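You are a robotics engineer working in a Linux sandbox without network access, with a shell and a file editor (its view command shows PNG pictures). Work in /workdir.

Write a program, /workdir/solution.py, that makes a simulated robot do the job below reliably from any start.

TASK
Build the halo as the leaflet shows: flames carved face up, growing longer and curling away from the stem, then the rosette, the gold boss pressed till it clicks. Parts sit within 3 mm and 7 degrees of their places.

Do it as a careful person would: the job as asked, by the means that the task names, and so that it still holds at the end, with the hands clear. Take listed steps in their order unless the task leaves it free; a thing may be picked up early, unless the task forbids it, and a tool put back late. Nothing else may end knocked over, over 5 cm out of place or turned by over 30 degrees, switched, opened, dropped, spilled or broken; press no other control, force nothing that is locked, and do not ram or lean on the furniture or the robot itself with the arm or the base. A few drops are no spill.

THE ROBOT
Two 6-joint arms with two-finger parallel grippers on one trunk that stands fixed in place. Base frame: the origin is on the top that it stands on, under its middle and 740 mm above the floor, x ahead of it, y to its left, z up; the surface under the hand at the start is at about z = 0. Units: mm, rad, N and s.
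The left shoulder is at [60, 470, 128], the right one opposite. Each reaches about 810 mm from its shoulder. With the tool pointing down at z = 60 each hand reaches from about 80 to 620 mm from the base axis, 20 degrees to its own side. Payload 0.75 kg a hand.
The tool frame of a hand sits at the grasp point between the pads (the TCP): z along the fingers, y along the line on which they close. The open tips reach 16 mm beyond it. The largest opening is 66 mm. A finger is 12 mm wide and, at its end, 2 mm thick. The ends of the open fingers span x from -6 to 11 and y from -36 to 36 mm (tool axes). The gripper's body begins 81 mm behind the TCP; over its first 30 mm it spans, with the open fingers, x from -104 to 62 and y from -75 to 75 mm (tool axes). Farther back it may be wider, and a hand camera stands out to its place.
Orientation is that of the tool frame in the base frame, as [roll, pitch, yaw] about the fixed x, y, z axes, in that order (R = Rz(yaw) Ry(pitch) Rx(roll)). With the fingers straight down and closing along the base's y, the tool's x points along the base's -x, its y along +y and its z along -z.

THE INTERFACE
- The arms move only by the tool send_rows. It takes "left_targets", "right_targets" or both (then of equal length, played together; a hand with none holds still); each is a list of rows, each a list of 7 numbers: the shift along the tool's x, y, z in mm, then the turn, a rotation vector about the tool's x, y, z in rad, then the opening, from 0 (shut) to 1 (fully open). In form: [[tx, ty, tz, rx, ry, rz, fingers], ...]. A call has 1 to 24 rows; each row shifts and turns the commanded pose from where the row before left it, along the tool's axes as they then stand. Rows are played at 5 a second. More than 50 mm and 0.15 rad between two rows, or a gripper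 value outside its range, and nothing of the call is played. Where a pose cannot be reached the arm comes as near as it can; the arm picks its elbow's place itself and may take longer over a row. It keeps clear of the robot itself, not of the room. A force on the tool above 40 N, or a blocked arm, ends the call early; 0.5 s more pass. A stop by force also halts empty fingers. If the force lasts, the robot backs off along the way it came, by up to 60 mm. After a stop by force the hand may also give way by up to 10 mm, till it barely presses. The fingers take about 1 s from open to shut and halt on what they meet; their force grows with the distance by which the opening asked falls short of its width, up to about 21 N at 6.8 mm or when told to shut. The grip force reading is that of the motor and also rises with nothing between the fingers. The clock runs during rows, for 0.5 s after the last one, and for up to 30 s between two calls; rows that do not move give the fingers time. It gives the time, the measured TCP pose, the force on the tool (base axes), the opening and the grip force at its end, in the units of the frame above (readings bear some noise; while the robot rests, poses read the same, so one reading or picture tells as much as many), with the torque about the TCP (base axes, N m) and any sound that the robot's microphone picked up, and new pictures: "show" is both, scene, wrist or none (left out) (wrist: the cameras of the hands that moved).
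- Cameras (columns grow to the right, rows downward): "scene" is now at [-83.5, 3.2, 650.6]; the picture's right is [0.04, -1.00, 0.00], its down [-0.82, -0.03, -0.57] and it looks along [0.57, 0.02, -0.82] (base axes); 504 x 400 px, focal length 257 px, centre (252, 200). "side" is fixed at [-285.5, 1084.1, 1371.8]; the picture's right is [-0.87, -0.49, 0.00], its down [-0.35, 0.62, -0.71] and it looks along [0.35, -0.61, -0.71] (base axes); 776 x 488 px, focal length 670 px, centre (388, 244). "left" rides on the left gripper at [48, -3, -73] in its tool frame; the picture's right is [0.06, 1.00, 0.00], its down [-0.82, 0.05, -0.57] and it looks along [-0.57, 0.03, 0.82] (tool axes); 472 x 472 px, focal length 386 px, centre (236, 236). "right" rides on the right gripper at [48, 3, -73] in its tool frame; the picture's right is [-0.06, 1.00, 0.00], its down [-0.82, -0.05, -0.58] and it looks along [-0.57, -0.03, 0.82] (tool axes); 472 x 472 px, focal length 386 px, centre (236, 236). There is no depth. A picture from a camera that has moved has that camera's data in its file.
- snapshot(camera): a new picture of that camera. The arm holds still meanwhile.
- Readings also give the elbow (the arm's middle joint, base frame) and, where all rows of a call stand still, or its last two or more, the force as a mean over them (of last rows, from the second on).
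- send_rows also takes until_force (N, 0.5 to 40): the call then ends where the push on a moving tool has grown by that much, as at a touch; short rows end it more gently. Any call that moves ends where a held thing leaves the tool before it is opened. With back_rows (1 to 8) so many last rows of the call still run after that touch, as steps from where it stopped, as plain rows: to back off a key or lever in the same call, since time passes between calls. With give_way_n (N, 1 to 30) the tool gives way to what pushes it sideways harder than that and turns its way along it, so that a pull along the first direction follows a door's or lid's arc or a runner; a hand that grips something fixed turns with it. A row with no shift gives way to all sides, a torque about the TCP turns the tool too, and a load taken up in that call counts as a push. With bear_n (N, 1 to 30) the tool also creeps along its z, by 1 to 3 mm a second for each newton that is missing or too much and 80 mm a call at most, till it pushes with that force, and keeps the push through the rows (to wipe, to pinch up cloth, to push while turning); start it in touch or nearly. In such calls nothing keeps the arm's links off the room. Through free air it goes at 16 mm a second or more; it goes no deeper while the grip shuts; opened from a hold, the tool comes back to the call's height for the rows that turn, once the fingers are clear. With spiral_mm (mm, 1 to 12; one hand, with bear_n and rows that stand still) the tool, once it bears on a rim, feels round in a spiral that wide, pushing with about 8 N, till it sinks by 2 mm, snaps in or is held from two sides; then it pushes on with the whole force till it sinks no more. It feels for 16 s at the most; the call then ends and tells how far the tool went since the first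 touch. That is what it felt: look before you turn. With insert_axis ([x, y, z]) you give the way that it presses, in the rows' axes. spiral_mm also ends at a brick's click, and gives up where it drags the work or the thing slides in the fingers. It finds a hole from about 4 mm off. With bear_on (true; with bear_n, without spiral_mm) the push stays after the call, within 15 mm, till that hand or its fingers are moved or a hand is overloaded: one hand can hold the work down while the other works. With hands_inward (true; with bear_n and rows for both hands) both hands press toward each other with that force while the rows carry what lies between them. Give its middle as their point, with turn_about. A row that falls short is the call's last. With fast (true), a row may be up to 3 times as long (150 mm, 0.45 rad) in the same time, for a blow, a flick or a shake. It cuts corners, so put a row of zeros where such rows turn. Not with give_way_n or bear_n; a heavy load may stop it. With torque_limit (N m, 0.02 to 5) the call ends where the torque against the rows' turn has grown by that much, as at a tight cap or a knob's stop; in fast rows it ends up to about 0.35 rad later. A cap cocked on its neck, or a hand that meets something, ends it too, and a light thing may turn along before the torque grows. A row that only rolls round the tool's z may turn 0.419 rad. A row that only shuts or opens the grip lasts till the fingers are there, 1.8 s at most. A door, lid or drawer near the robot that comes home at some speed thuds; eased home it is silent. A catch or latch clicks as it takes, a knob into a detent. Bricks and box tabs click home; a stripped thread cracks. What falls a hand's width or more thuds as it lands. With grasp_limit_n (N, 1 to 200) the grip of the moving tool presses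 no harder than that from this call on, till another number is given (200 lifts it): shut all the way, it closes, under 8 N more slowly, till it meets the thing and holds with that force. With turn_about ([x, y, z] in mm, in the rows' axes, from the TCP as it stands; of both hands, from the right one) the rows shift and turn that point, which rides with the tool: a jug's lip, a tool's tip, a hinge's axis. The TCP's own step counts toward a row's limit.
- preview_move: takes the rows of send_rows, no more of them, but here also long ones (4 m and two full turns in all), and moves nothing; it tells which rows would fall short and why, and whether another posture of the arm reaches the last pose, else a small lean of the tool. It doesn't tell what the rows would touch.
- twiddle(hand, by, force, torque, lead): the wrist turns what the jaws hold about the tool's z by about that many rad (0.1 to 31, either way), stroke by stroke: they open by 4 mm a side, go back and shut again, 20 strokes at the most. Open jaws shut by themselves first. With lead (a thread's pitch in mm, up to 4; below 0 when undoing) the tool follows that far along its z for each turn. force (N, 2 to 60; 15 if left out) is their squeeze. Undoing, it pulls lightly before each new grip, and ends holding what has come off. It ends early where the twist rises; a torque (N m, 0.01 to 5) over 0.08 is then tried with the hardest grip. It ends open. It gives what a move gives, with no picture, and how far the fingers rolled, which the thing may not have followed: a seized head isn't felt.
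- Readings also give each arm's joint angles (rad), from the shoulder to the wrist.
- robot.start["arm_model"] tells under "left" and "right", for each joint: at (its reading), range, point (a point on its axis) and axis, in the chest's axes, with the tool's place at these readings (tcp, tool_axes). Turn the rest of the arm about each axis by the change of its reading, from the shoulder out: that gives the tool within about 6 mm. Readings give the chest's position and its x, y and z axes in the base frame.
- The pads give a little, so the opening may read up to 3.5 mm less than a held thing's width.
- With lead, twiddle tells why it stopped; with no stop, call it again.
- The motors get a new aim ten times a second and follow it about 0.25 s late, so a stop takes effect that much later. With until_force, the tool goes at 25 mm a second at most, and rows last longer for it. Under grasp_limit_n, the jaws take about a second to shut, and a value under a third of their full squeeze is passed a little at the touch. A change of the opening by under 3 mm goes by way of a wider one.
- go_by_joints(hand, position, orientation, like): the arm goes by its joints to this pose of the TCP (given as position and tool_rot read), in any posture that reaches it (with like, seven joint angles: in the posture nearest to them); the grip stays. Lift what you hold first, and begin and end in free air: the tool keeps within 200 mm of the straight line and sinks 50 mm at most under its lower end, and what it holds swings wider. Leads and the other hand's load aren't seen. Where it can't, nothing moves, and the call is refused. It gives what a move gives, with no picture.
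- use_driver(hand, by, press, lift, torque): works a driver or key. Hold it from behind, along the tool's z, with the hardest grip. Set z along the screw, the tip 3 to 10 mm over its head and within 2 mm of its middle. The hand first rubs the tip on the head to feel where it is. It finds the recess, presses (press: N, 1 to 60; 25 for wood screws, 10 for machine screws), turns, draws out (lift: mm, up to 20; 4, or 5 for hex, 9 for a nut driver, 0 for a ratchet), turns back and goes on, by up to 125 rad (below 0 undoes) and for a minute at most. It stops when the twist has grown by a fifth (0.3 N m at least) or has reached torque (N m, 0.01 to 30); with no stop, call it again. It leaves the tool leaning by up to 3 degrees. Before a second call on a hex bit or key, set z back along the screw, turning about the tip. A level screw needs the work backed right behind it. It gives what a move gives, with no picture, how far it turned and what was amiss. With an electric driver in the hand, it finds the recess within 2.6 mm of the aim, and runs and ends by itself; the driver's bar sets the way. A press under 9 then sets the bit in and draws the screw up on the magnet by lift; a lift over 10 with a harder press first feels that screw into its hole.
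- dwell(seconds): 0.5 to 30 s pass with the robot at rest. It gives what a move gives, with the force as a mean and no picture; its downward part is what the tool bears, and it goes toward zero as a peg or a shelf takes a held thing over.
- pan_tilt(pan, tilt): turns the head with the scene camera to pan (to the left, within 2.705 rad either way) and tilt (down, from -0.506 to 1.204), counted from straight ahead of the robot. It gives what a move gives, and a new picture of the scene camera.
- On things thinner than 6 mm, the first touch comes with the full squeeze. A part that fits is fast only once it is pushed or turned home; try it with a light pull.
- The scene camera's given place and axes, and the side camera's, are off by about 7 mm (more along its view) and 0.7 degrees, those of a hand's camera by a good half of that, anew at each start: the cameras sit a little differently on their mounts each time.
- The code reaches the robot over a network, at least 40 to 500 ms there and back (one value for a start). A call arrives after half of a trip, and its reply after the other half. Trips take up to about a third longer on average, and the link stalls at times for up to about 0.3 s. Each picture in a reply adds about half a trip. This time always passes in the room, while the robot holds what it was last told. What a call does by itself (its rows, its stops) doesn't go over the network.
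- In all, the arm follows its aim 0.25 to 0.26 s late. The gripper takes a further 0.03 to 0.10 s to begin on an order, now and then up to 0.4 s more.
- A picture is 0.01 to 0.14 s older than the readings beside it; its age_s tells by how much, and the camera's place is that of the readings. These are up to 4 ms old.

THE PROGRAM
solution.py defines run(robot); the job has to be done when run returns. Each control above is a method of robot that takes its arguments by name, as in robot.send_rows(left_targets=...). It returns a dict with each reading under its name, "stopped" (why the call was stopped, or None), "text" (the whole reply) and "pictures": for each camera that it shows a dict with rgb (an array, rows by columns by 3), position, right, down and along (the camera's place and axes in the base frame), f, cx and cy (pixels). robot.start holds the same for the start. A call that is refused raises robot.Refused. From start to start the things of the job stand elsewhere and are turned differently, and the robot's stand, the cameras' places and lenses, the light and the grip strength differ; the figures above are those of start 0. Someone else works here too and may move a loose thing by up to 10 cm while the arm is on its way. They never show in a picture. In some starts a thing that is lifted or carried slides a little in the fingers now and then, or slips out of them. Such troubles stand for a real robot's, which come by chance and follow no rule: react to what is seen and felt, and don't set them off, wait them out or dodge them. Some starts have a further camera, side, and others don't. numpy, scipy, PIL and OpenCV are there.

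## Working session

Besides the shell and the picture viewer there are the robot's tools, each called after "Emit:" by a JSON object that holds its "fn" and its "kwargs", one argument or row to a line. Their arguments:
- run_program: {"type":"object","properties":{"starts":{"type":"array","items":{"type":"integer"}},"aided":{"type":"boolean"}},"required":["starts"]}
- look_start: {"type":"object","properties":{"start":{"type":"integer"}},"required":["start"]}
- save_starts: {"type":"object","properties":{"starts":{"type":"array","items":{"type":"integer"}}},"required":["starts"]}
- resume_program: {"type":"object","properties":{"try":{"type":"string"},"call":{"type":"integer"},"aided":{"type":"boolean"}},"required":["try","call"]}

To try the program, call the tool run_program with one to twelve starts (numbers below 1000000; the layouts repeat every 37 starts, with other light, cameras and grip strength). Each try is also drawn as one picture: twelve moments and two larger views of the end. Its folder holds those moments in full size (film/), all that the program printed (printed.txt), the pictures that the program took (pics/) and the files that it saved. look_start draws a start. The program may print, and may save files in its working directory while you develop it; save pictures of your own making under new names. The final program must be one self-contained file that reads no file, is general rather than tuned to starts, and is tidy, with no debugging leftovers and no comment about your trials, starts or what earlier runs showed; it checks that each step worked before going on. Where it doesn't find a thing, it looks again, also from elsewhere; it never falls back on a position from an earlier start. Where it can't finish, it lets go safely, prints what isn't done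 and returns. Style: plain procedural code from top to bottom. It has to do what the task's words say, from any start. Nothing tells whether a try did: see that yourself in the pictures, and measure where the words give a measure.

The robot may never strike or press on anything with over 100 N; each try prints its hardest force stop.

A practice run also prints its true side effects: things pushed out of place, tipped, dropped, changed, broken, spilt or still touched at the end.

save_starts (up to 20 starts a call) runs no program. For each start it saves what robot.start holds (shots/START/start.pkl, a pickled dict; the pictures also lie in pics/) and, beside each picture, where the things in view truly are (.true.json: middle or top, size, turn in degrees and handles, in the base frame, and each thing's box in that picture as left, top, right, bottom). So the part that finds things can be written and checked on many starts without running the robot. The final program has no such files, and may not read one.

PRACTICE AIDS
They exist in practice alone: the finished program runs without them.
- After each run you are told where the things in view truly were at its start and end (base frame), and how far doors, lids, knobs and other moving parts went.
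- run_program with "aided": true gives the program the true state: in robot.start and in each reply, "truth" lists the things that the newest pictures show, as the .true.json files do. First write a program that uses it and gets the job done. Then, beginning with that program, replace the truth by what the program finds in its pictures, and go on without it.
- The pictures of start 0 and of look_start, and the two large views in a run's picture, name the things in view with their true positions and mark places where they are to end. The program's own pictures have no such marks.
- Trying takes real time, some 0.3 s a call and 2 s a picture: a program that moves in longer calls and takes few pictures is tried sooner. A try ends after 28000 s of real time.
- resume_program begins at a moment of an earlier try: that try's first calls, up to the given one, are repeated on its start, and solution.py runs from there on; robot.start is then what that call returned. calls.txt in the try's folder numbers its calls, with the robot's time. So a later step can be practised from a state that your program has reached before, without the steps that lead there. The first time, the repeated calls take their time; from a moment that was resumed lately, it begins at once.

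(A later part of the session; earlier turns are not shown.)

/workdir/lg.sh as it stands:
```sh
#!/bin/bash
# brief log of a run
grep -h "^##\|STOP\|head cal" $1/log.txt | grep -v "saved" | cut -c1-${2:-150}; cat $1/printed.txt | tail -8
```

```bash
cd /workdir && grep -h "heard" runs/026*/log.txt | cut -c1-80; sed -n '/300 saved/,/32[4-9] [lr] t/p' runs/025_start5/log.txt | grep -v "like\|found\|head" | cut -c1-200; grep -h "pick.*flame\|  hold" runs/025_start[56]/log.txt | grep -A1 "pick" | grep -v "^--" | cut -c1-130
```

```text
## NEWKEYS {'heard': 'snap'}
## NEWKEYS {'heard': 'pop', 'right_mean force': [0.34, 0.15, 0.04], 'left_mean f
## NEWKEYS {'heard': 'snap', 'right_mean force': [0.44, 0.11, 0.04], 'left_mean 
## NEWKEYS {'heard': 'snap'}
## NEWKEYS {'left_mean force': [-2.49, 8.77, 0.14], 'right_mean force': [0.36, -
## NEWKEYS {'left_mean force': [-0.13, 1.7, 4.58], 'right_mean force': [0.42, 0.
## 300 saved left tiny flame done
301 l t1019 [314.8 450.3 214.1] F [7.7, 0.1, 4.5] op 57.3    
    miss [-1.7 0.3 0.1 | 0.1 -0.0 -0.3] dq [-0.6 -5.9  4.8  1.3  0.5  4.5] lead [ 3.1 -9.1 -2.5 -1.6  2.5 -1.3] run [ 1168 -1184  1182   -16   182   221]
## 302 pick right tiny flame right [16.0 1.2 18.5 | 0.0 0.0 0.0]
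303 r t1021 [ 312.1 -449.7  210.3] F [-1.9, -0.6, -3.7] op 43.9    
304 r t1027 [ 251.7 -185.8   32.7] F [0.3, 2.2, 4.4] op 57.2 P   
    miss [-1.4 1.0 0.5 | -0.1 -0.3 0.4] dq [ 8.3 -1.4  0.  -6.4  0.4  5. ] lead [-5.8 -1.9  3.5  4.9 -8.4 -9. ] run [ 890  466   44   -5 -591  -86]
   sight right tiny flame 200 0.97 [0.8 0.2 1.1 | -0.1 0.5 0.3]
305 r t1029 [ 254.5 -185.4    2.9] F [0.5, 1.3, 3.5] op 57.2    
    miss [0.5 0.3 -0.7 | 0.0 -0.1 0.1] dq [-0.3  2.6 -1.  -0.9 -2.3 -0.9] lead [-1.7 -6.1  3.1  1.1 -5.7 -3.1] run [ -7  62  29   5 -93  -8]
306 r t1031 [ 254.2 -185.5    2.4] F [-1.6, -1.4, 3.2] op 36.5    
307 r t1033 [ 254.9 -187.3   37. ] F [1.6, 1.8, -5.6] op 36.5 P   
    miss [1.3 -1.8 -0.2 | -0.3 0.2 0.1] dq [-5.5  2.1 -1.8 -1.   5.7 -6.3] lead [  4.4 -25.6  -9.2  -0.3  -2.7   8.1] run [  0 -71 -42   0 113   0]
   hold 146 0.99 [-1.8 1.5 -1.4 | -0.1 0.5 3.4] vs grasp [-2.2 1.7 -0.2 | -0.1 0.6 3.2]
## 307 insert right tiny flame right
308 r t1037 [274.2  25.6  61.1] F [-6.6, -14.7, -2.1] op 36.5 P   
    miss [-0.2 -1.3 -0.7 | -0.2 0.1 -0.2] dq [-0.4 -1.4  4.9 -0.6  0.8  3.2] lead [  1.8  -7.7 -15.9   0.8   2.2   0.8] run [  191   647 -1076     0   466   891]
   hold 122 0.98 [-0.1 -0.1 0.1 | -0.5 0.6 0.0] vs grasp [-2.3 1.5 -0.1 | -0.6 1.2 3.2]
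   halo 211 0.92 [1.3 0.8 -0.3 | 0.3 0.2 0.2] [198.5 3.4 -0.5 | -0.2 0.5 160.6]
309 r t1040 [276.3  25.3  27.1] F [0.5, 1.2, 2.0] op 36.5    
    miss [0.7 0.2 0.7 | 0.0 0.1 -0.1] dq [-1.6  1.1 -4.3  1.5  3.2 -0.7] lead [  2.7 -10.4   7.8  -2.6 -11.2   4.7] run [   0    1  114   -8 -142   52]
310 r t1044 [276.2  25.5  22.5] F [3.8, 9.3, 0.5] op 36.5    
   off 0 L [0.7 0.2 20.0 | 0.2 -0.2 0.1] out 0.6 bias [-0.3 -0.2 -0.5] grasp [-2.3 1.5 -0.1 | -0.6 1.2 3.2]
311 r t1049 [275.5  23.1  17.1] F [-2.1, -7.3, -2.4] op 36.5 P   
   tipping 75 0.96 vs grasp [-2.3 1.4 -0.1 | -0.4 1.0 3.7]
   halo 83 0.99 [0.4 0.3 0.3 | 0.1 0.1 -0.4] [198.0 3.2 -0.1 | -0.2 0.1 160.1]
   off 1 P [-0.0 -1.4 14.2 | 0.3 -0.3 0.7] out -1.2 bias [-0.3 -0.2 -0.5] grasp [-2.3 1.4 -0.1 | -0.4 1.0 3.7]
312 r t1053 [274.3  23.2  17.7] F [-1.3, -4.1, 0.8] op 36.5 P   
   tipping 70 0.96 vs grasp [-2.3 1.4 -0.1 | -0.4 0.9 3.7]
   halo 83 0.98 [0.0 0.2 0.0 | 0.1 0.1 -0.2] [197.9 3.0 -0.1 | -0.1 0.1 159.9]
   off 2 P [-1.1 -0.4 14.9 | 0.3 0.0 -0.0] out -0.9 bias [ 0.   0.  -0.5] grasp [-2.3 1.4 -0.1 | -0.4 0.9 3.7]
313 r t1057 [274.7  23.4  17.5] F [-1.5, -5.2, -0.1] op 36.5 P   
   tipping 66 0.97 vs grasp [-2.4 1.4 -0.0 | -0.8 1.7 3.4]
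   halo 80 0.98 [0.1 0.0 0.0 | 0.1 0.1 0.0] [197.8 3.0 -0.1 | -0.1 0.1 159.9]
   off 3 P [-0.8 -0.2 14.7 | -0.1 0.7 -0.3] out -0.6 bias [ 0.3  0.1 -0.5] grasp [-2.4 1.4 -0.0 | -0.8 1.7 3.4]
314 r t1060 [276.3  24.1  16.1] F [6.0, 12.9, 4.7] op 36.5 P   
   tipping 61 0.82 vs grasp [-1.7 1.1 -1.0 | -0.6 -5.3 6.1]
   halo 61 0.97 [-0.3 0.3 0.2 | 0.0 0.1 0.1] [198.0 2.7 0.1 | -0.1 0.1 160.0]
   off 4 P [1.6 -0.4 11.6 | 0.2 -7.0 2.3] out 0.5 bias [ 0.3  0.1 -0.5] grasp [-1.7 1.1 -1.0 | -0.6 -5.3 6.1]
315 r t1064 [274.   23.9  15. ] F [3.7, 7.1, 5.4] op 36.5 P   
   tipping 54 0.87 vs grasp [-2.1 1.2 -0.3 | -1.0 -0.0 5.3]
   halo 84 0.9 [0.1 -0.3 0.0 | 0.0 0.1 -0.1] [198.0 3.0 0.1 | -0.1 0.1 160.0]
   off 5 P [-1.3 1.0 13.9 | 0.2 5.0 -0.6] out 0.1 bias [ 0.8 -0.1 -0.5] grasp [-2.1 1.2 -0.3 | -1.0 -0.0 5.3]
316 r t1068 [276.9  23.9  13. ] F [2.3, 3.4, 0.1] op 35.6 P   
   tipping 27 0.48 vs grasp [-0.5 0.9 -2.4 | -0.6 -16.7 8.5]
   hold 57 0.97 [-3.4 -0.6 3.0 | 2.1 7.4 2.0] vs grasp [-5.5 0.4 2.7 | 0.8 7.5 7.2]
   halo 53 1.0 [0.1 0.7 -0.0 | 0.0 -0.0 -0.2] [197.6 2.3 0.1 | 0.0 0.0 159.8]
   off 6 P [-1.0 0.2 13.9 | 2.2 7.2 1.8] out -0.3 bias [ 1.2 -0.  -0.5] grasp [-5.5 0.4 2.7 | 0.8 7.5 7.2]
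317 r t1072 [279.6  23.7  13.6] F [4.9, 14.6, 2.4] op 35.6 P   
   tipping 39 0.52 vs grasp [-5.5 0.0 2.9 | 0.5 8.8 9.7]
   hold 52 0.96 [-1.3 0.4 0.9 | 0.3 5.7 -0.9] vs grasp [-6.7 0.6 3.8 | 0.7 13.1 6.4]
   halo 51 1.0 [0.0 0.4 -0.3 | 0.1 -0.0 -0.0] [197.5 2.0 -0.2 | 0.1 0.1 159.8]
   off 7 P [0.5 0.5 13.0 | 0.5 5.4 -0.9] out 0.7 bias [ 1.2 -0.  -0.5] grasp [-6.7 0.6 3.8 | 0.7 13.1 6.4]
318 r t1076 [282.3  23.9  13. ] F [4.5, 13.2, 3.2] op 35.3 P   
   tipping 42 0.58 vs grasp [-7.0 0.2 5.4 | -0.0 23.3 8.9]
   hold 67 0.87 [-2.0 -0.8 0.9 | 1.3 4.4 4.6] vs grasp [-8.3 -0.4 5.2 | 2.3 17.6 10.8]
   halo 56 1.0 [0.4 0.4 -0.2 | 0.1 -0.0 -0.4] [197.0 1.8 -0.4 | 0.1 0.1 159.4]
   off 8 P [1.7 -1.1 11.6 | 1.6 4.0 5.1] out -0.1 bias [ 1.2 -0.  -0.5] grasp [-8.3 -0.4 5.2 | 2.3 17.6 10.8]
319 r t1080 [283.9  22.1  14. ] F [2.6, 5.2, 3.2] op 35.1 P   
   tipping 62 0.79 vs grasp [-8.4 -0.4 5.7 | 2.0 21.5 11.6]
   halo 64 1.0 [-0.3 -0.4 -0.3 | 0.2 0.0 0.1] [197.4 2.0 -0.7 | 0.0 0.3 159.5]
   off 9 P [2.3 -1.3 11.7 | 0.2 3.6 0.5] out 0.1 bias [ 1.2 -0.  -0.5] grasp [-8.4 -0.4 5.7 | 2.0 21.5 11.6]
320 r t1084 [286.5  21.3  12.6] F [1.1, 0.8, 1.7] op 34.8 P   
   tipping 43 0.62 vs grasp [-8.3 -0.6 8.4 | 0.5 37.7 11.1]
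   hold 59 0.76 [-3.5 -0.4 2.3 | 2.1 8.4 4.8] vs grasp [-10.7 -1.5 9.1 | 4.2 30.0 16.1]
   halo 56 0.86 [0.4 0.7 -0.1 | 0.1 0.0 -0.3] [196.8 1.5 -0.8 | 0.0 0.2 159.2]
   off 10 P [2.1 -2.7 11.5 | 2.3 8.1 4.7] out -1.2 bias [ 1.2 -0.  -0.5] grasp [-10.7 -1.5 9.1 | 4.2 30.0 16.1]
321 r t1087 [281.4  23.1  12.5] F [0.2, -0.3, 0.4] op 43.7    
322 r t1090 [280.2  22.4  55.8] F [0.1, 4.1, -5.9] op 43.7 P   
    miss [-1.6 -0.8 -1.8 | -0.2 0.2 0.2] dq [ 1.3 -0.4  6.   2.8 -2.2 -2.7] lead [ -2.2 -35.2 -17.   -1.9   5.2  -1.3] run [  0 -54 -60  20 106 -48]
   halo 121 0.98 [0.6 -0.2 0.1 | 0.2 0.0 -0.1] [196.4 1.9 -0.7 | 0.0 0.2 159.1]
## 322 seated right tiny flame 65 0.55 [-1.1 -1.7 12.9 | -9.5 -1.4 0.4]
323 r t1094 [253.2  16.6  45.5] F [0.8, 1.4, 3.0] op 0.0 P   
    miss [0.1 -0.3 0.3 | -0.1 -0.1 -0.0] dq [ 0.6 -0.9  0.7 -2.6  0.8  1.2] lead [-2.6 -9.   2.8  4.1 -8.8 -5.2] run [ -92   75   32  377  -46 -412]
   halo 173 0.87 [-0.5 0.2 0.1 | 0.2 0.1 0.0] [196.8 1.5 -0.6 | -0.1 0.3 159.2]
324 r t1096 [252.4  19.6  31.4] F [2.1, 6.1, 14.4] op 0.0    
## 36 pick right tiny flame right [16.0 1.2 18.5 | 0.0 0.0 0.0]
   hold 155 1.0 [-0.0 1.6 -0.6 | 0.1 0.7 0.0] vs grasp [0.2 1.5 -0.6 | -0.0 1.0 -0.2]
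## 78 pick crown flame right [16.0 0.0 18.5 | 0.0 0.0 0.0]
   hold 165 0.9 [0.4 0.3 1.0 | -0.7 0.5 0.6] vs grasp [-1.0 1.0 1.4 | -0.8 0.4 0.3]
## 105 pick left long flame left [16.0 -1.2 18.5 | 0.0 0.0 0.0]
## 111 pick left long flame left [16.0 -1.2 18.5 | 0.0 0.0 0.0]
   hold 208 0.99 [0.6 -0.0 -0.6 | -0.1 0.2 0.4] vs grasp [0.9 1.0 0.7 | 0.0 0.4 0.5]
## 144 pick right long flame right [16.0 1.2 18.5 | 0.0 0.0 0.0]
   hold 207 1.0 [-1.0 1.9 -0.5 | 0.3 0.2 -3.9] vs grasp [1.0 2.2 2.0 | 0.4 0.0 -4.2]
## 165 pick left medium flame left [9.0 -1.2 18.5 | 0.0 0.0 180.0]
   hold 150 0.9 [-0.3 -0.8 -0.7 | -0.0 0.2 0.6] vs grasp [-0.0 -0.8 1.0 | -0.1 0.2 0.5]
## 178 pick left medium flame left [16.0 -1.2 18.5 | 0.0 0.0 0.0]
   hold 176 1.0 [0.2 1.4 -0.8 | 0.2 0.7 -0.1] vs grasp [0.1 1.4 -1.0 | 0.4 0.8 -0.1]
## 196 pick right medium flame right [16.0 1.2 18.5 | 0.0 0.0 0.0]
   hold 155 1.0 [1.4 1.6 -0.1 | -0.1 0.0 -0.5] vs grasp [1.8 1.1 0.9 | -0.3 -0.3 -0.6]
## 215 pick left short flame right [16.0 -1.2 18.5 | 0.0 0.0 0.0]
   hold 186 0.99 [1.6 2.0 0.1 | 0.7 0.7 -0.0] vs grasp [2.4 1.5 1.2 | 0.7 0.5 -0.2]
## 241 pick right short flame left [9.0 1.2 18.5 | 0.0 0.0 180.0]
   hold 151 0.97 [-0.2 -0.9 0.2 | 0.7 -0.3 -0.1] vs grasp [0.7 -1.1 0.2 | 0.6 -0.5 0.3]
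## 253 pick right short flame left [16.0 1.2 18.5 | 0.0 0.0 0.0]
   hold 157 0.91 [0.2 1.7 -0.1 | 0.5 1.4 -1.0] vs grasp [0.9 1.3 0.1 | 0.7 1.5 -1.2]
## 277 pick left tiny flame left [16.0 -1.2 18.5 | 0.0 0.0 0.0]
   hold 139 0.9 [1.5 0.1 -0.3 | -0.5 -0.2 -0.0] vs grasp [0.8 0.9 0.8 | -0.4 -0.1 -0.2]
## 302 pick right tiny flame right [16.0 1.2 18.5 | 0.0 0.0 0.0]
   hold 146 0.99 [-1.8 1.5 -1.4 | -0.1 0.5 3.4] vs grasp [-2.2 1.7 -0.2 | -0.1 0.6 3.2]
## 51 pick right medium flame left [16.0 1.2 18.5 | 0.0 0.0 0.0]
   hold 180 0.98 [0.3 -1.1 0.1 | -0.7 0.3 -0.2] vs grasp [0.3 -1.6 1.2 | -1.0 0.2 -0.0]
## 96 pick crown flame right [16.0 0.0 18.5 | 0.0 0.0 0.0]
   hold 191 0.96 [0.1 -1.2 0.4 | -0.2 0.7 0.8] vs grasp [1.3 -0.8 2.0 | -0.1 0.7 0.8]
## 125 pick left long flame left [16.0 -1.2 18.5 | 0.0 0.0 0.0]
   hold 204 1.0 [-0.1 -0.8 -0.2 | 0.1 0.3 0.2] vs grasp [-0.7 -0.9 1.1 | -0.0 0.4 0.3]
## 178 pick right long flame right [16.0 1.2 18.5 | 0.0 0.0 0.0]
   hold 205 0.99 [0.2 -0.8 -0.4 | -0.5 0.3 0.4] vs grasp [0.6 -0.8 0.4 | -0.6 0.4 0.2]
## 201 pick left medium flame left [16.0 -1.2 18.5 | 0.0 0.0 0.0]
   hold 174 0.99 [-0.2 -0.0 0.1 | 0.4 0.3 -0.3] vs grasp [-1.6 -0.6 0.7 | 0.2 0.3 -0.0]
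## 229 pick right medium flame left [16.0 1.2 18.5 | 0.0 0.0 0.0]
   hold 181 1.0 [0.2 -1.8 -0.1 | -0.5 0.0 0.4] vs grasp [0.4 -1.3 0.9 | -0.6 0.3 0.3]
## 246 pick left short flame right [22.0 -1.2 17.9 | 0.0 22.9 0.0]
   hold 170 0.99 [0.9 -1.5 -0.4 | -1.6 1.2 0.8] vs grasp [0.2 -0.9 0.7 | -1.6 1.5 0.8]
## 259 pick left short flame right [16.0 -1.2 18.5 | 0.0 0.0 0.0]
   hold 151 0.9 [1.0 -0.6 0.1 | 0.2 1.3 0.5] vs grasp [1.0 -0.4 1.0 | 0.3 1.3 0.4]
## 287 pick right short flame left [16.0 1.2 18.5 | 0.0 0.0 0.0]
   hold 152 0.9 [-0.1 0.3 0.3 | 0.8 1.1 0.1] vs grasp [0.6 -0.8 1.5 | 0.7 1.3 0.2]
## 304 pick left tiny flame left [16.0 -1.2 18.5 | 0.0 0.0 0.0]
   hold 134 0.88 [0.2 -1.8 0.0 | -0.6 1.0 -0.0] vs grasp [-0.3 -1.1 1.5 | -0.7 0.9 0.0]
## 327 pick right tiny flame right [16.0 1.2 18.5 | 0.0 0.0 0.0]
   hold 125 0.86 [1.8 1.2 -0.4 | 0.2 0.5 -0.2] vs grasp [1.4 -0.4 1.6 | 0.2 0.5 -0.1]
```

```bash
cd /workdir && for r in 025_start5 025_start6 023_start24 024_start24 022_start6; do echo == $r; awk '/insert/{if(l)print n, l; n=$4" "$5" "$6; l=""} /  off /{l=$0} /seated|hooked|pressed|straighten/{if(l)print n, l; l=""; print "      ",$0}' runs/$r/log.txt | sed 's/bias.*grasp/G/' | cut -c1-150; done; ./lg.sh runs/023_start24 | grep -v "head cal\|sweep" | head -50
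```

```text
== 025_start5
crown flame right    off 12 P [0.5 -0.0 1.3 | -0.4 0.9 -0.3] out 0.1 G [-0.6 1.3 1.4 | 1.1 3.2 0.9]
       ## 99 straighten [-2.1 -2.9 1.6 | 0.0 0.0 1.5]
       ## 102 seated crown flame 167 0.98 [0.2 0.1 -0.9 | 0.5 1.2 0.4]
left long flame    off 14 P [0.3 0.1 0.9 | 0.6 -0.1 0.1] out 0.1 G [1.2 1.1 0.5 | 0.4 -0.5 0.9]
       ## 133 straighten [-1.4 -6.5 0.1 | 0.0 0.0 1.2]
       ## 136 seated left long flame 191 0.99 [-0.5 0.1 4.1 | 0.4 3.2 -0.2]
       ## 139 pressed left long flame [1.9 -0.1 1.3 | -0.4 -0.0 0.3]
       ## 141 seated left long flame 188 1.0 [-0.2 0.0 0.5 | 0.2 0.1 -0.4]
right long flame    off 6 P [0.5 0.2 1.6 | -0.5 0.1 -0.8] out 0.1 G [1.0 2.5 2.6 | 0.6 2.8 -5.0]
       ## 159 straighten [-2.2 -3.1 1.8 | 0.0 0.0 -1.8]
       ## 162 seated right long flame 175 0.92 [-0.1 -0.3 0.3 | 0.1 1.7 -0.6]
left medium flame    off 4 P [-0.2 -0.0 0.9 | -0.1 0.5 0.3] out -0.1 G [0.2 1.4 -1.1 | 0.5 0.6 0.1]
       ## 191 straighten [-1.9 -4.4 -0.1 | 0.0 0.0 0.8]
       ## 194 seated left medium flame 136 0.94 [-0.5 0.3 1.1 | 0.9 0.5 0.3]
right medium flame    off 6 P [0.3 -0.1 0.1 | -0.2 -0.2 -0.1] out 0.4 G [1.8 1.1 0.6 | -0.7 -0.7 -0.8]
       ## 213 seated right medium flame 133 0.96 [-0.3 -0.2 1.2 | -0.5 1.1 -1.5]
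left short flame    off 13 P [0.7 -0.1 1.3 | 0.3 0.8 0.6] out -0.7 G [2.5 1.1 1.4 | -0.5 2.8 0.6]
       ## 236 straighten [-3.6 -9.2 0.3 | 0.0 0.0 -0.8]
       ## 239 seated left short flame 154 0.98 [0.0 0.5 0.2 | 0.9 4.0 -0.5]
right short flame    off 11 P [0.4 0.1 0.5 | -0.5 0.5 -0.2] out -0.3 G [1.3 1.3 -0.1 | 0.5 2.5 -1.3]
       ## 272 straighten [2.1 -7.6 0.3 | 0.0 0.0 1.1]
       ## 275 seated right short flame 149 0.97 [-0.6 -0.0 -0.2 | 2.1 2.7 0.2]
left tiny flame    off 6 P [0.5 0.1 2.6 | 0.2 1.6 -0.3] out 0.5 G [0.8 1.0 0.8 | -0.1 1.1 -0.0]
       ## 292 straighten [2.9 -7.3 -0.2 | 0.0 0.0 1.2]
       ## 295 seated left tiny flame 120 0.99 [-0.3 -0.2 4.6 | -1.7 2.1 -0.0]
       ## 298 pressed left tiny flame [0.8 -0.9 0.8 | -0.6 -0.3 0.1]
       ## 300 seated left tiny flame 127 0.97 [-0.3 -0.6 1.2 | -3.3 1.7 -0.7]
right tiny flame    off 10 P [2.1 -2.7 11.5 | 2.3 8.1 4.7] out -1.2 G [-10.7 -1.5 9.1 | 4.2 30.0 16.1]
       ## 322 seated right tiny flame 65 0.55 [-1.1 -1.7 12.9 | -9.5 -1.4 0.4]
       ## 325 pressed right tiny flame [-5.3 3.4 -0.4 | 0.9 -0.1 0.7]
       ## 327 seated right tiny flame 49 0.35 [1.5 -4.5 3.9 | -1.7 8.5 14.5]
== 025_start6
crown flame right    off 11 P [0.1 -0.0 0.7 | 0.4 -0.2 -0.4] out 0.0 G [3.0 -2.5 1.1 | -0.4 -0.9 5.8]
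       ## 115 straighten [-2.3 1.9 -0.4 | 0.0 0.0 1.4]
       ## 118 seated crown flame 174 1.0 [0.2 -0.2 2.1 | -0.5 2.9 -0.1]
       ## 121 pressed crown flame [0.6 2.2 0.1 | 0.5 -0.3 -0.1]
       ## 123 seated crown flame 171 1.0 [0.6 -0.1 -1.3 | -0.2 0.5 0.0]
left long flame    off 10 P [0.0 -0.1 0.2 | -0.7 0.4 -0.6] out 0.0 G [-0.6 -0.8 1.2 | 0.4 1.0 0.6]
       ## 144 straighten [-0.6 -0.0 0.3 | 0.0 0.0 -3.6]
       ## 147 seated left long flame 177 1.0 [0.4 0.0 -0.1 | -0.6 0.2 1.0]
right long flame    off 11 P [0.2 0.0 1.6 | 0.5 -0.2 -0.1] out 0.0 G [-1.6 -0.1 -0.2 | -1.1 2.6 -2.9]
       ## 196 straighten [3.8 -3.6 -0.9 | 0.0 0.0 -1.8]
       ## 199 seated right long flame 190 1.0 [0.2 -0.1 -0.6 | 1.2 0.9 -0.8]
left medium flame    off 8 P [0.0 0.1 1.2 | -0.0 0.2 -0.3] out -0.1 G [-1.5 -0.6 0.5 | 0.3 -0.2 0.3]
       ## 219 straighten [0.8 -1.6 0.2 | 0.0 0.0 -1.7]
       ## 222 seated left medium flame 139 0.98 [-0.4 0.2 3.4 | 1.0 2.8 0.6]
       ## 225 pressed left medium flame [-0.3 -1.9 -0.2 | -0.6 -0.3 -0.3]
       ## 227 seated left medium flame 136 0.99 [-0.1 0.1 0.6 | 0.8 0.2 0.7]
right medium flame    off 4 P [-0.1 -0.1 0.8 | -0.1 -0.6 -0.2] out -0.1 G [-0.3 -1.1 0.9 | -1.0 -0.1 -1.5]
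       ## 241 straighten [0.7 -1.0 0.1 | 0.0 0.0 -1.2]
       ## 244 seated right medium flame 138 0.98 [-0.0 -0.1 0.4 | 0.3 0.6 -1.5]
left short flame    off 11 P [0.5 -0.0 0.7 | -0.3 -0.3 -0.0] out 0.3 G [-2.0 -0.5 0.4 | -0.5 2.3 0.6]
       ## 277 straighten [-8.4 3.8 -0.8 | 0.0 0.0 -2.6]
       ## 280 seated left short flame 140 0.99 [-0.3 -0.1 1.8 | -1.0 4.0 -0.4]
       ## 283 pressed left short flame [-0.1 3.7 0.1 | 0.5 -0.3 -0.2]
       ## 285 seated left short flame 141 0.97 [-0.1 -0.3 -0.8 | -1.6 1.8 0.1]
right short flame    off 3 P [0.6 0.2 -0.6 | -0.2 -1.1 -0.2] out 0.6 G [-1.4 -0.7 1.1 | 0.2 2.3 -1.5]
       ## 298 straighten [-4.7 -3.2 0.3 | 0.0 0.0 -0.3]
       ## 301 seated right short flame 153 0.99 [-0.1 0.0 -0.8 | 2.0 1.2 -0.3]
left tiny flame    off 6 P [1.0 0.5 0.6 | 0.5 1.5 -0.8] out -0.1 G [-0.8 -0.8 2.6 | -0.2 6.7 -0.9]
       ## 319 straighten [-4.6 -1.9 -0.3 | 0.0 0.0 -0.5]
       ## 322 seated left tiny flame 95 0.97 [0.5 0.1 0.4 | -0.6 -0.3 -0.2]
right tiny flame    off 8 P [-0.9 0.8 0.8 | -0.3 0.3 0.1] out 0.6 G [1.4 -0.5 1.9 | 0.0 1.7 -0.1]
       ## 343 straighten [-3.1 -1.1 -0.2 | 0.0 0.0 -2.1]
       ## 346 seated right tiny flame 99 0.98 [0.4 -0.0 0.3 | 0.6 -0.3 -0.6]
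rosette right     off 8 P [1.2 -0.1 -1.2 | 0.2 -0.6 -0.0] out 1.1 G [2.1 0.4 1.0 | 0.1 -0.3 0.0]
       ## 367 seated rosette 155 0.94 [-0.3 -0.0 -1.2 | 0.7 -0.1 -0.8]
boss left     off 4 P [1.3 -1.9 -1.6 | -0.0 5.3 0.4] out 2.2 G [0.3 -2.0 -0.8 | -0.5 9.3 1.4]
       ## 391 seated boss 138 0.93 [-0.1 0.4 2.1 | 0.9 -2.2 2.1]
       ## 400 pressed boss [1.1 0.6 1.4 | -0.5 -0.2 -0.1]
       ## 402 seated boss 143 0.92 [-0.0 0.4 1.5 | -0.6 -0.7 1.1]
       ## 411 pressed boss [1.3 -0.6 1.1 | -0.5 -0.1 -0.1]
       ## 413 seated boss 148 0.96 [-0.1 0.1 1.1 | -0.7 -0.1 -0.8]
       ## 422 pressed boss [1.8 0.5 0.8 | -0.4 -0.1 -0.0]
       ## 424 seated boss 140 0.96 [-0.1 0.0 0.9 | -0.2 -0.5 5.8]
== 023_start24
== 024_start24
== 022_start6
crown flame right    off 9 [0.0 0.0 1.2 | 0.9 0.0 0.1] G [0.3 -1.1 1.7 | 0.3 1.0 1.9]
       ## 104 straighten [1.5 3.1 0.0 | 0.0 0.0 0.6]
       ## 107 seated crown flame 170 1.0 [0.4 -0.1 -0.6 | -0.4 0.5 0.0]
left long flame    off 13 [-0.2 -0.1 0.9 | -0.9 0.8 -0.6] G [-3.1 -1.1 2.4 | -0.0 4.8 1.7]
       ## 130 straighten [0.0 0.7 0.0 | 0.0 0.0 -1.6]
       ## 133 seated left long flame 182 1.0 [0.3 0.1 0.3 | -0.4 0.2 0.9]
## 8    dq [ 0.4 -9.2 10.1  0.6  1.5  0. ] want [  0.   -2.8  26.3   0.2 -23.1  -1.7]
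## 9    dq [ 0.1  2.1  2.9  0.2 -3.9  1.8] want [ 0.   3.7  0.  -1.5 -9.6  0.3]
## 10    dq [-0.1  5.9  2.8 -0.1 -4.4 -0.4] want [ 0.   7.4  0.  -0.6 -2.3 -1.7]
## 11    dq [-0.2 -3.4  7.1  0.9 -0.   1.4] want [  0.   -9.9  15.6   0.4 -12.9   0.3]
## 12    dq [ 0.2  6.7 -3.6  2.9  4.3  1.8] want [ 0.   6.7  0.  -0.3 -8.6 -1.7]
## 12 RES new left [0.3 -0.0 1.8|0.1] [-1.8 0.3 2.3|0.2] [0.1 0.2 -2.0|0.2] [-0.2 -0.1 -4.2|0.4] [-1.3 0.1 -0.1|0.3] [-0.7 0.8 -2.6|0.6] [-0.4  1.2 -0
## 19 RES old left [0.6 0.2 0.0|0.2] [-0.5 0.8 -2.2|0.3] [1.0 0.8 -1.6|0.2] [1.3 0.5 2.3|0.3] [-2.9 0.9 -5.2|0.8] [1.3 0.3 0.9|0.4] [-0.4  1.2 -0.9]
## 22    dq [ 0.1 -0.3  7.9  2.3 -0.1 -0.8] want [  0.   -0.3  17.8  -2.2 -17.7   2. ]
## 23    dq [-0.2 -3.1  4.8 -1.  -3.6 -4.8] want [ 0.  -4.1  0.  -2.6 -7.6  1. ]
## 24    dq [ 0.3 -2.5 11.8  5.1 -6.8  0.9] want [ 0.  12.   0.   1.3 -5.1  4.6]
## 25    dq [-0.2  3.   1.2  0.9  1.5 -1. ] want [ 0.   2.   0.  -5.9 -7.  -0.5]
## 26    dq [-0.4  1.9  5.4  1.1 -0.6  0.7] want [ 0.   3.8  0.  -0.4 -5.6  0.8]
## 26 RES new left [0.6 0.5 0.6|0.1] [-2.0 0.5 -2.1|0.4] [-0.1 -0.4 0.3|0.5] [-1.4 1.3 -2.2|0.3] [-0.9 0.0 -1.9|0.3] [-1.5 -0.0 -2.6|0.5] [-1.1  3.1  
## 33 RES old left [0.6 0.9 -0.7|0.3] [-0.6 0.9 -0.4|0.2] [0.0 0.8 -0.0|0.1] [0.5 1.3 2.2|0.4] [1.0 0.8 3.5|0.6] [1.7 0.3 3.6|0.8] [-1.1  3.1  1.9]
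## 36    dq [ 0.6 -0.3 13.9 -0.4 -9.6  4.5] want [ 0.  10.6  0.   2.2  0.2 -6. ]
## 37    dq [-0.6 -9.8 18.1  3.  -1.9 -0.7] want [ 0.  -7.4  0.  -1.1 -2.4 -3.9]
## 38    dq [ 0.1 -3.6 18.3 -0.7 -7.9  0.1] want [  0.   11.1   0.   -1.5 -17.9   0. ]
## 39    dq [ 0.1 -0.5 11.2 -2.3 -8.2  4.2] want [  0.    8.7 -16.6   0.4   4.2   0. ]
## 40    dq [ 0.5 -3.6 13.7  0.1 -2.8 -1.5] want [ 0.   1.6  0.   2.1 -4.5 -4.1]
## 40 RES new left [0.8 -0.4 1.3|0.6] [-1.0 0.3 -4.0|0.5] [-3.0 0.4 0.2|0.3] [-2.3 -0.0 -3.3|0.2] [-0.8 -0.4 -3.1|0.3] [-2.4 0.3 -2.0|0.4] [-2.4  8.8 
## 47 RES old left [-0.2 0.3 -2.1|0.3] [-0.5 0.5 -0.7|0.4] [-0.4 0.4 -0.0|0.1] [-0.6 0.5 2.9|0.3] [0.6 0.7 3.0|0.6] [-0.5 0.8 2.8|0.4] [-2.4  8.8 -0.1
## 51    dq [ 0.5 -2.1 10.5  3.  -1.8  0.4] want [ 0.   9.9  0.  -7.2 -3.4  5. ]
## 52    dq [-0.  -4.2  8.1  2.4 -1.2  3. ] want [  0.   -4.    0.   -4.2 -10.    0.4]
## 53    dq [ 0.1 -0.8  7.8  2.7  0.9 -1.9] want [  0.   11.7   0.   -2.3 -12.3  -3. ]
## 54    dq [ 0.5 -1.1  8.2 -4.2  0.2 -1.7] want [  0.    2.9   0.   -3.  -12.1   2.2]
## 55    dq [-0.8 -2.3  8.9 -4.6  0.1 -3.9] want [  0.    4.3   0.    2.9 -12.6   2.7]
## 55 RES new left [-0.0 1.5 0.4|0.5] [-2.5 0.8 -2.0|0.3] [-1.9 0.4 -0.3|0.4] [-2.4 0.5 -1.8|0.2] [-2.3 -0.7 -1.7|0.6] [-2.4 -1.5 -1.3|0.7] [-5.1 10.3
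## 62 RES old left [-0.3 0.5 -0.7|0.3] [0.4 -0.2 1.0|0.4] [0.9 0.5 0.2|0.6] [0.3 0.3 2.7|0.4] [1.2 0.6 2.9|0.5] [0.9 0.8 1.9|0.5] [-5.1 10.3 -1.8]
## 65    dq [ 0.7  6.5  2.6 -3.3  6.   2.3] want [0.  6.  0.  3.9 0.1 0.4]
## 66    dq [-0.7 -0.5  2.6 -1.1  0.3 -3.4] want [ 0.  -7.9  0.   1.6 -8.6 -1.4]
## 67    dq [ 0.  -1.5  7.1 -0.6  0.8 -0.8] want [  0.   -0.8  20.3   2.8 -26.5   2.4]
## 68    dq [-1.2  4.   0.  -0.6  5.2 -1.9] want [  0.    3.7   0.    0.5 -10.    0.8]
## 69    dq [-0.4  2.4  0.6 -0.7  1.9 -1.2] want [ 0.   3.4  0.   3.6 -8.1  0.3]
## 69 RES new left [0.5 -0.9 -1.2|0.2] [-2.5 -0.4 -4.0|1.2] [-0.6 -0.7 -0.4|0.5] [-1.9 -0.2 -1.2|0.5] [-1.4 -0.8 -2.0|0.6] [-0.8 -0.4 -1.4|0.7] [-2.9 
## 76 RES old left [0.3 -1.5 -0.7|0.2] [0.5 -0.6 1.4|0.4] [0.7 -0.5 -0.4|0.5] [0.8 -0.7 3.4|0.6] [-0.0 0.3 3.4|0.4] [0.0 1.0 3.2|0.7] [-2.9  7.2 -1.2]
## 79    dq [-1.7 -6.4 22.  -1.2 -6.8 -1.3] want [ 0.   5.5  0.   3.7 -4.6 -3.4]
## 80    dq [-1.7 -0.8  9.6  0.8 -2.8 -2.2] want [  0.    6.6 -22.3   5.7   7.   -0.3]
## 81    dq [-2.5 -2.6 18.6  1.   4.6 -2.9] want [ 0.   6.8  0.   3.5 -8.8  0.4]
## 82    dq [-1.2 -0.2  6.7 -0.6  3.2 -0.6] want [  0.   -1.4   0.    5.5 -21.8   0.1]
## 83    dq [-0.8 -2.7 16.9  1.7 -0.7 -2.3] want [  0.    3.9   0.    3.8 -11.5  -0.9]
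## 83 RES new left [-0.6 -0.7 -1.4|0.3] [-2.8 -1.2 -2.8|0.6] [-1.4 -0.8 -2.3|0.8] [-4.9 -1.1 -3.6|1.7] [-2.2 -0.8 -1.7|1.4] [-3.5 -0.1 -3.2|1.8] [-2.6
## 90 RES old left [0.1 -1.6 -1.7|0.2] [0.4 -0.3 -3.2|0.5] [0.8 -1.1 0.2|0.4] [-0.0 0.1 -0.9|0.3] [0.4 0.6 2.0|0.4] [0.1 0.6 1.4|0.4] [-2.6 12.   0.6]
## 93    dq [-1.1  0.9  7.1  2.   1.7  0.2] want [ 0.   7.1  0.   5.6  1.2 -8.5]
## 94    dq [-1.8  0.7  2.   0.4  2.3  0.1] want [  0.   -4.9   0.    0.6 -10.   -2.1]
## 95    dq [-0.8  1.4  5.4 -3.8  1.6 -2.8] want [ 0.  10.9  0.   3.8 -9.1 -3.1]
## 96    dq [-1.6  2.1  1.9 -1.  -0.4 -2.4] want [  0.    2.2   0.    5.7 -10.5   1.4]
## 97    dq [-0.5  4.   1.5 -0.6  5.  -1.5] want [ 0.   5.1  0.   4.8 -5.1 -0.4]
## 97 RES new left [0.9 -1.2 -1.1|0.5] [-2.5 -0.0 -2.4|0.8] [-1.1 -0.7 -0.9|0.5] [-2.2 -1.1 -2.3|0.9] [-0.7 -1.0 -1.6|0.9] [-2.0 -0.3 -2.4|1.4] [-3.8 
## 104 RES old left [0.8 -1.0 -4.4|0.6] [0.7 -0.9 -0.1|0.4] [0.6 -0.1 0.0|0.2] [1.6 0.2 3.6|0.6] [1.5 0.6 1.9|0.8] [1.2 0.2 3.4|0.9] [-3.8 10.   0.4]
## 108    dq [-1.5  0.9  3.9 -3.5 -1.8  3.7] want [ 0.   7.1  0.   4.6  0.5 -1.6]
```

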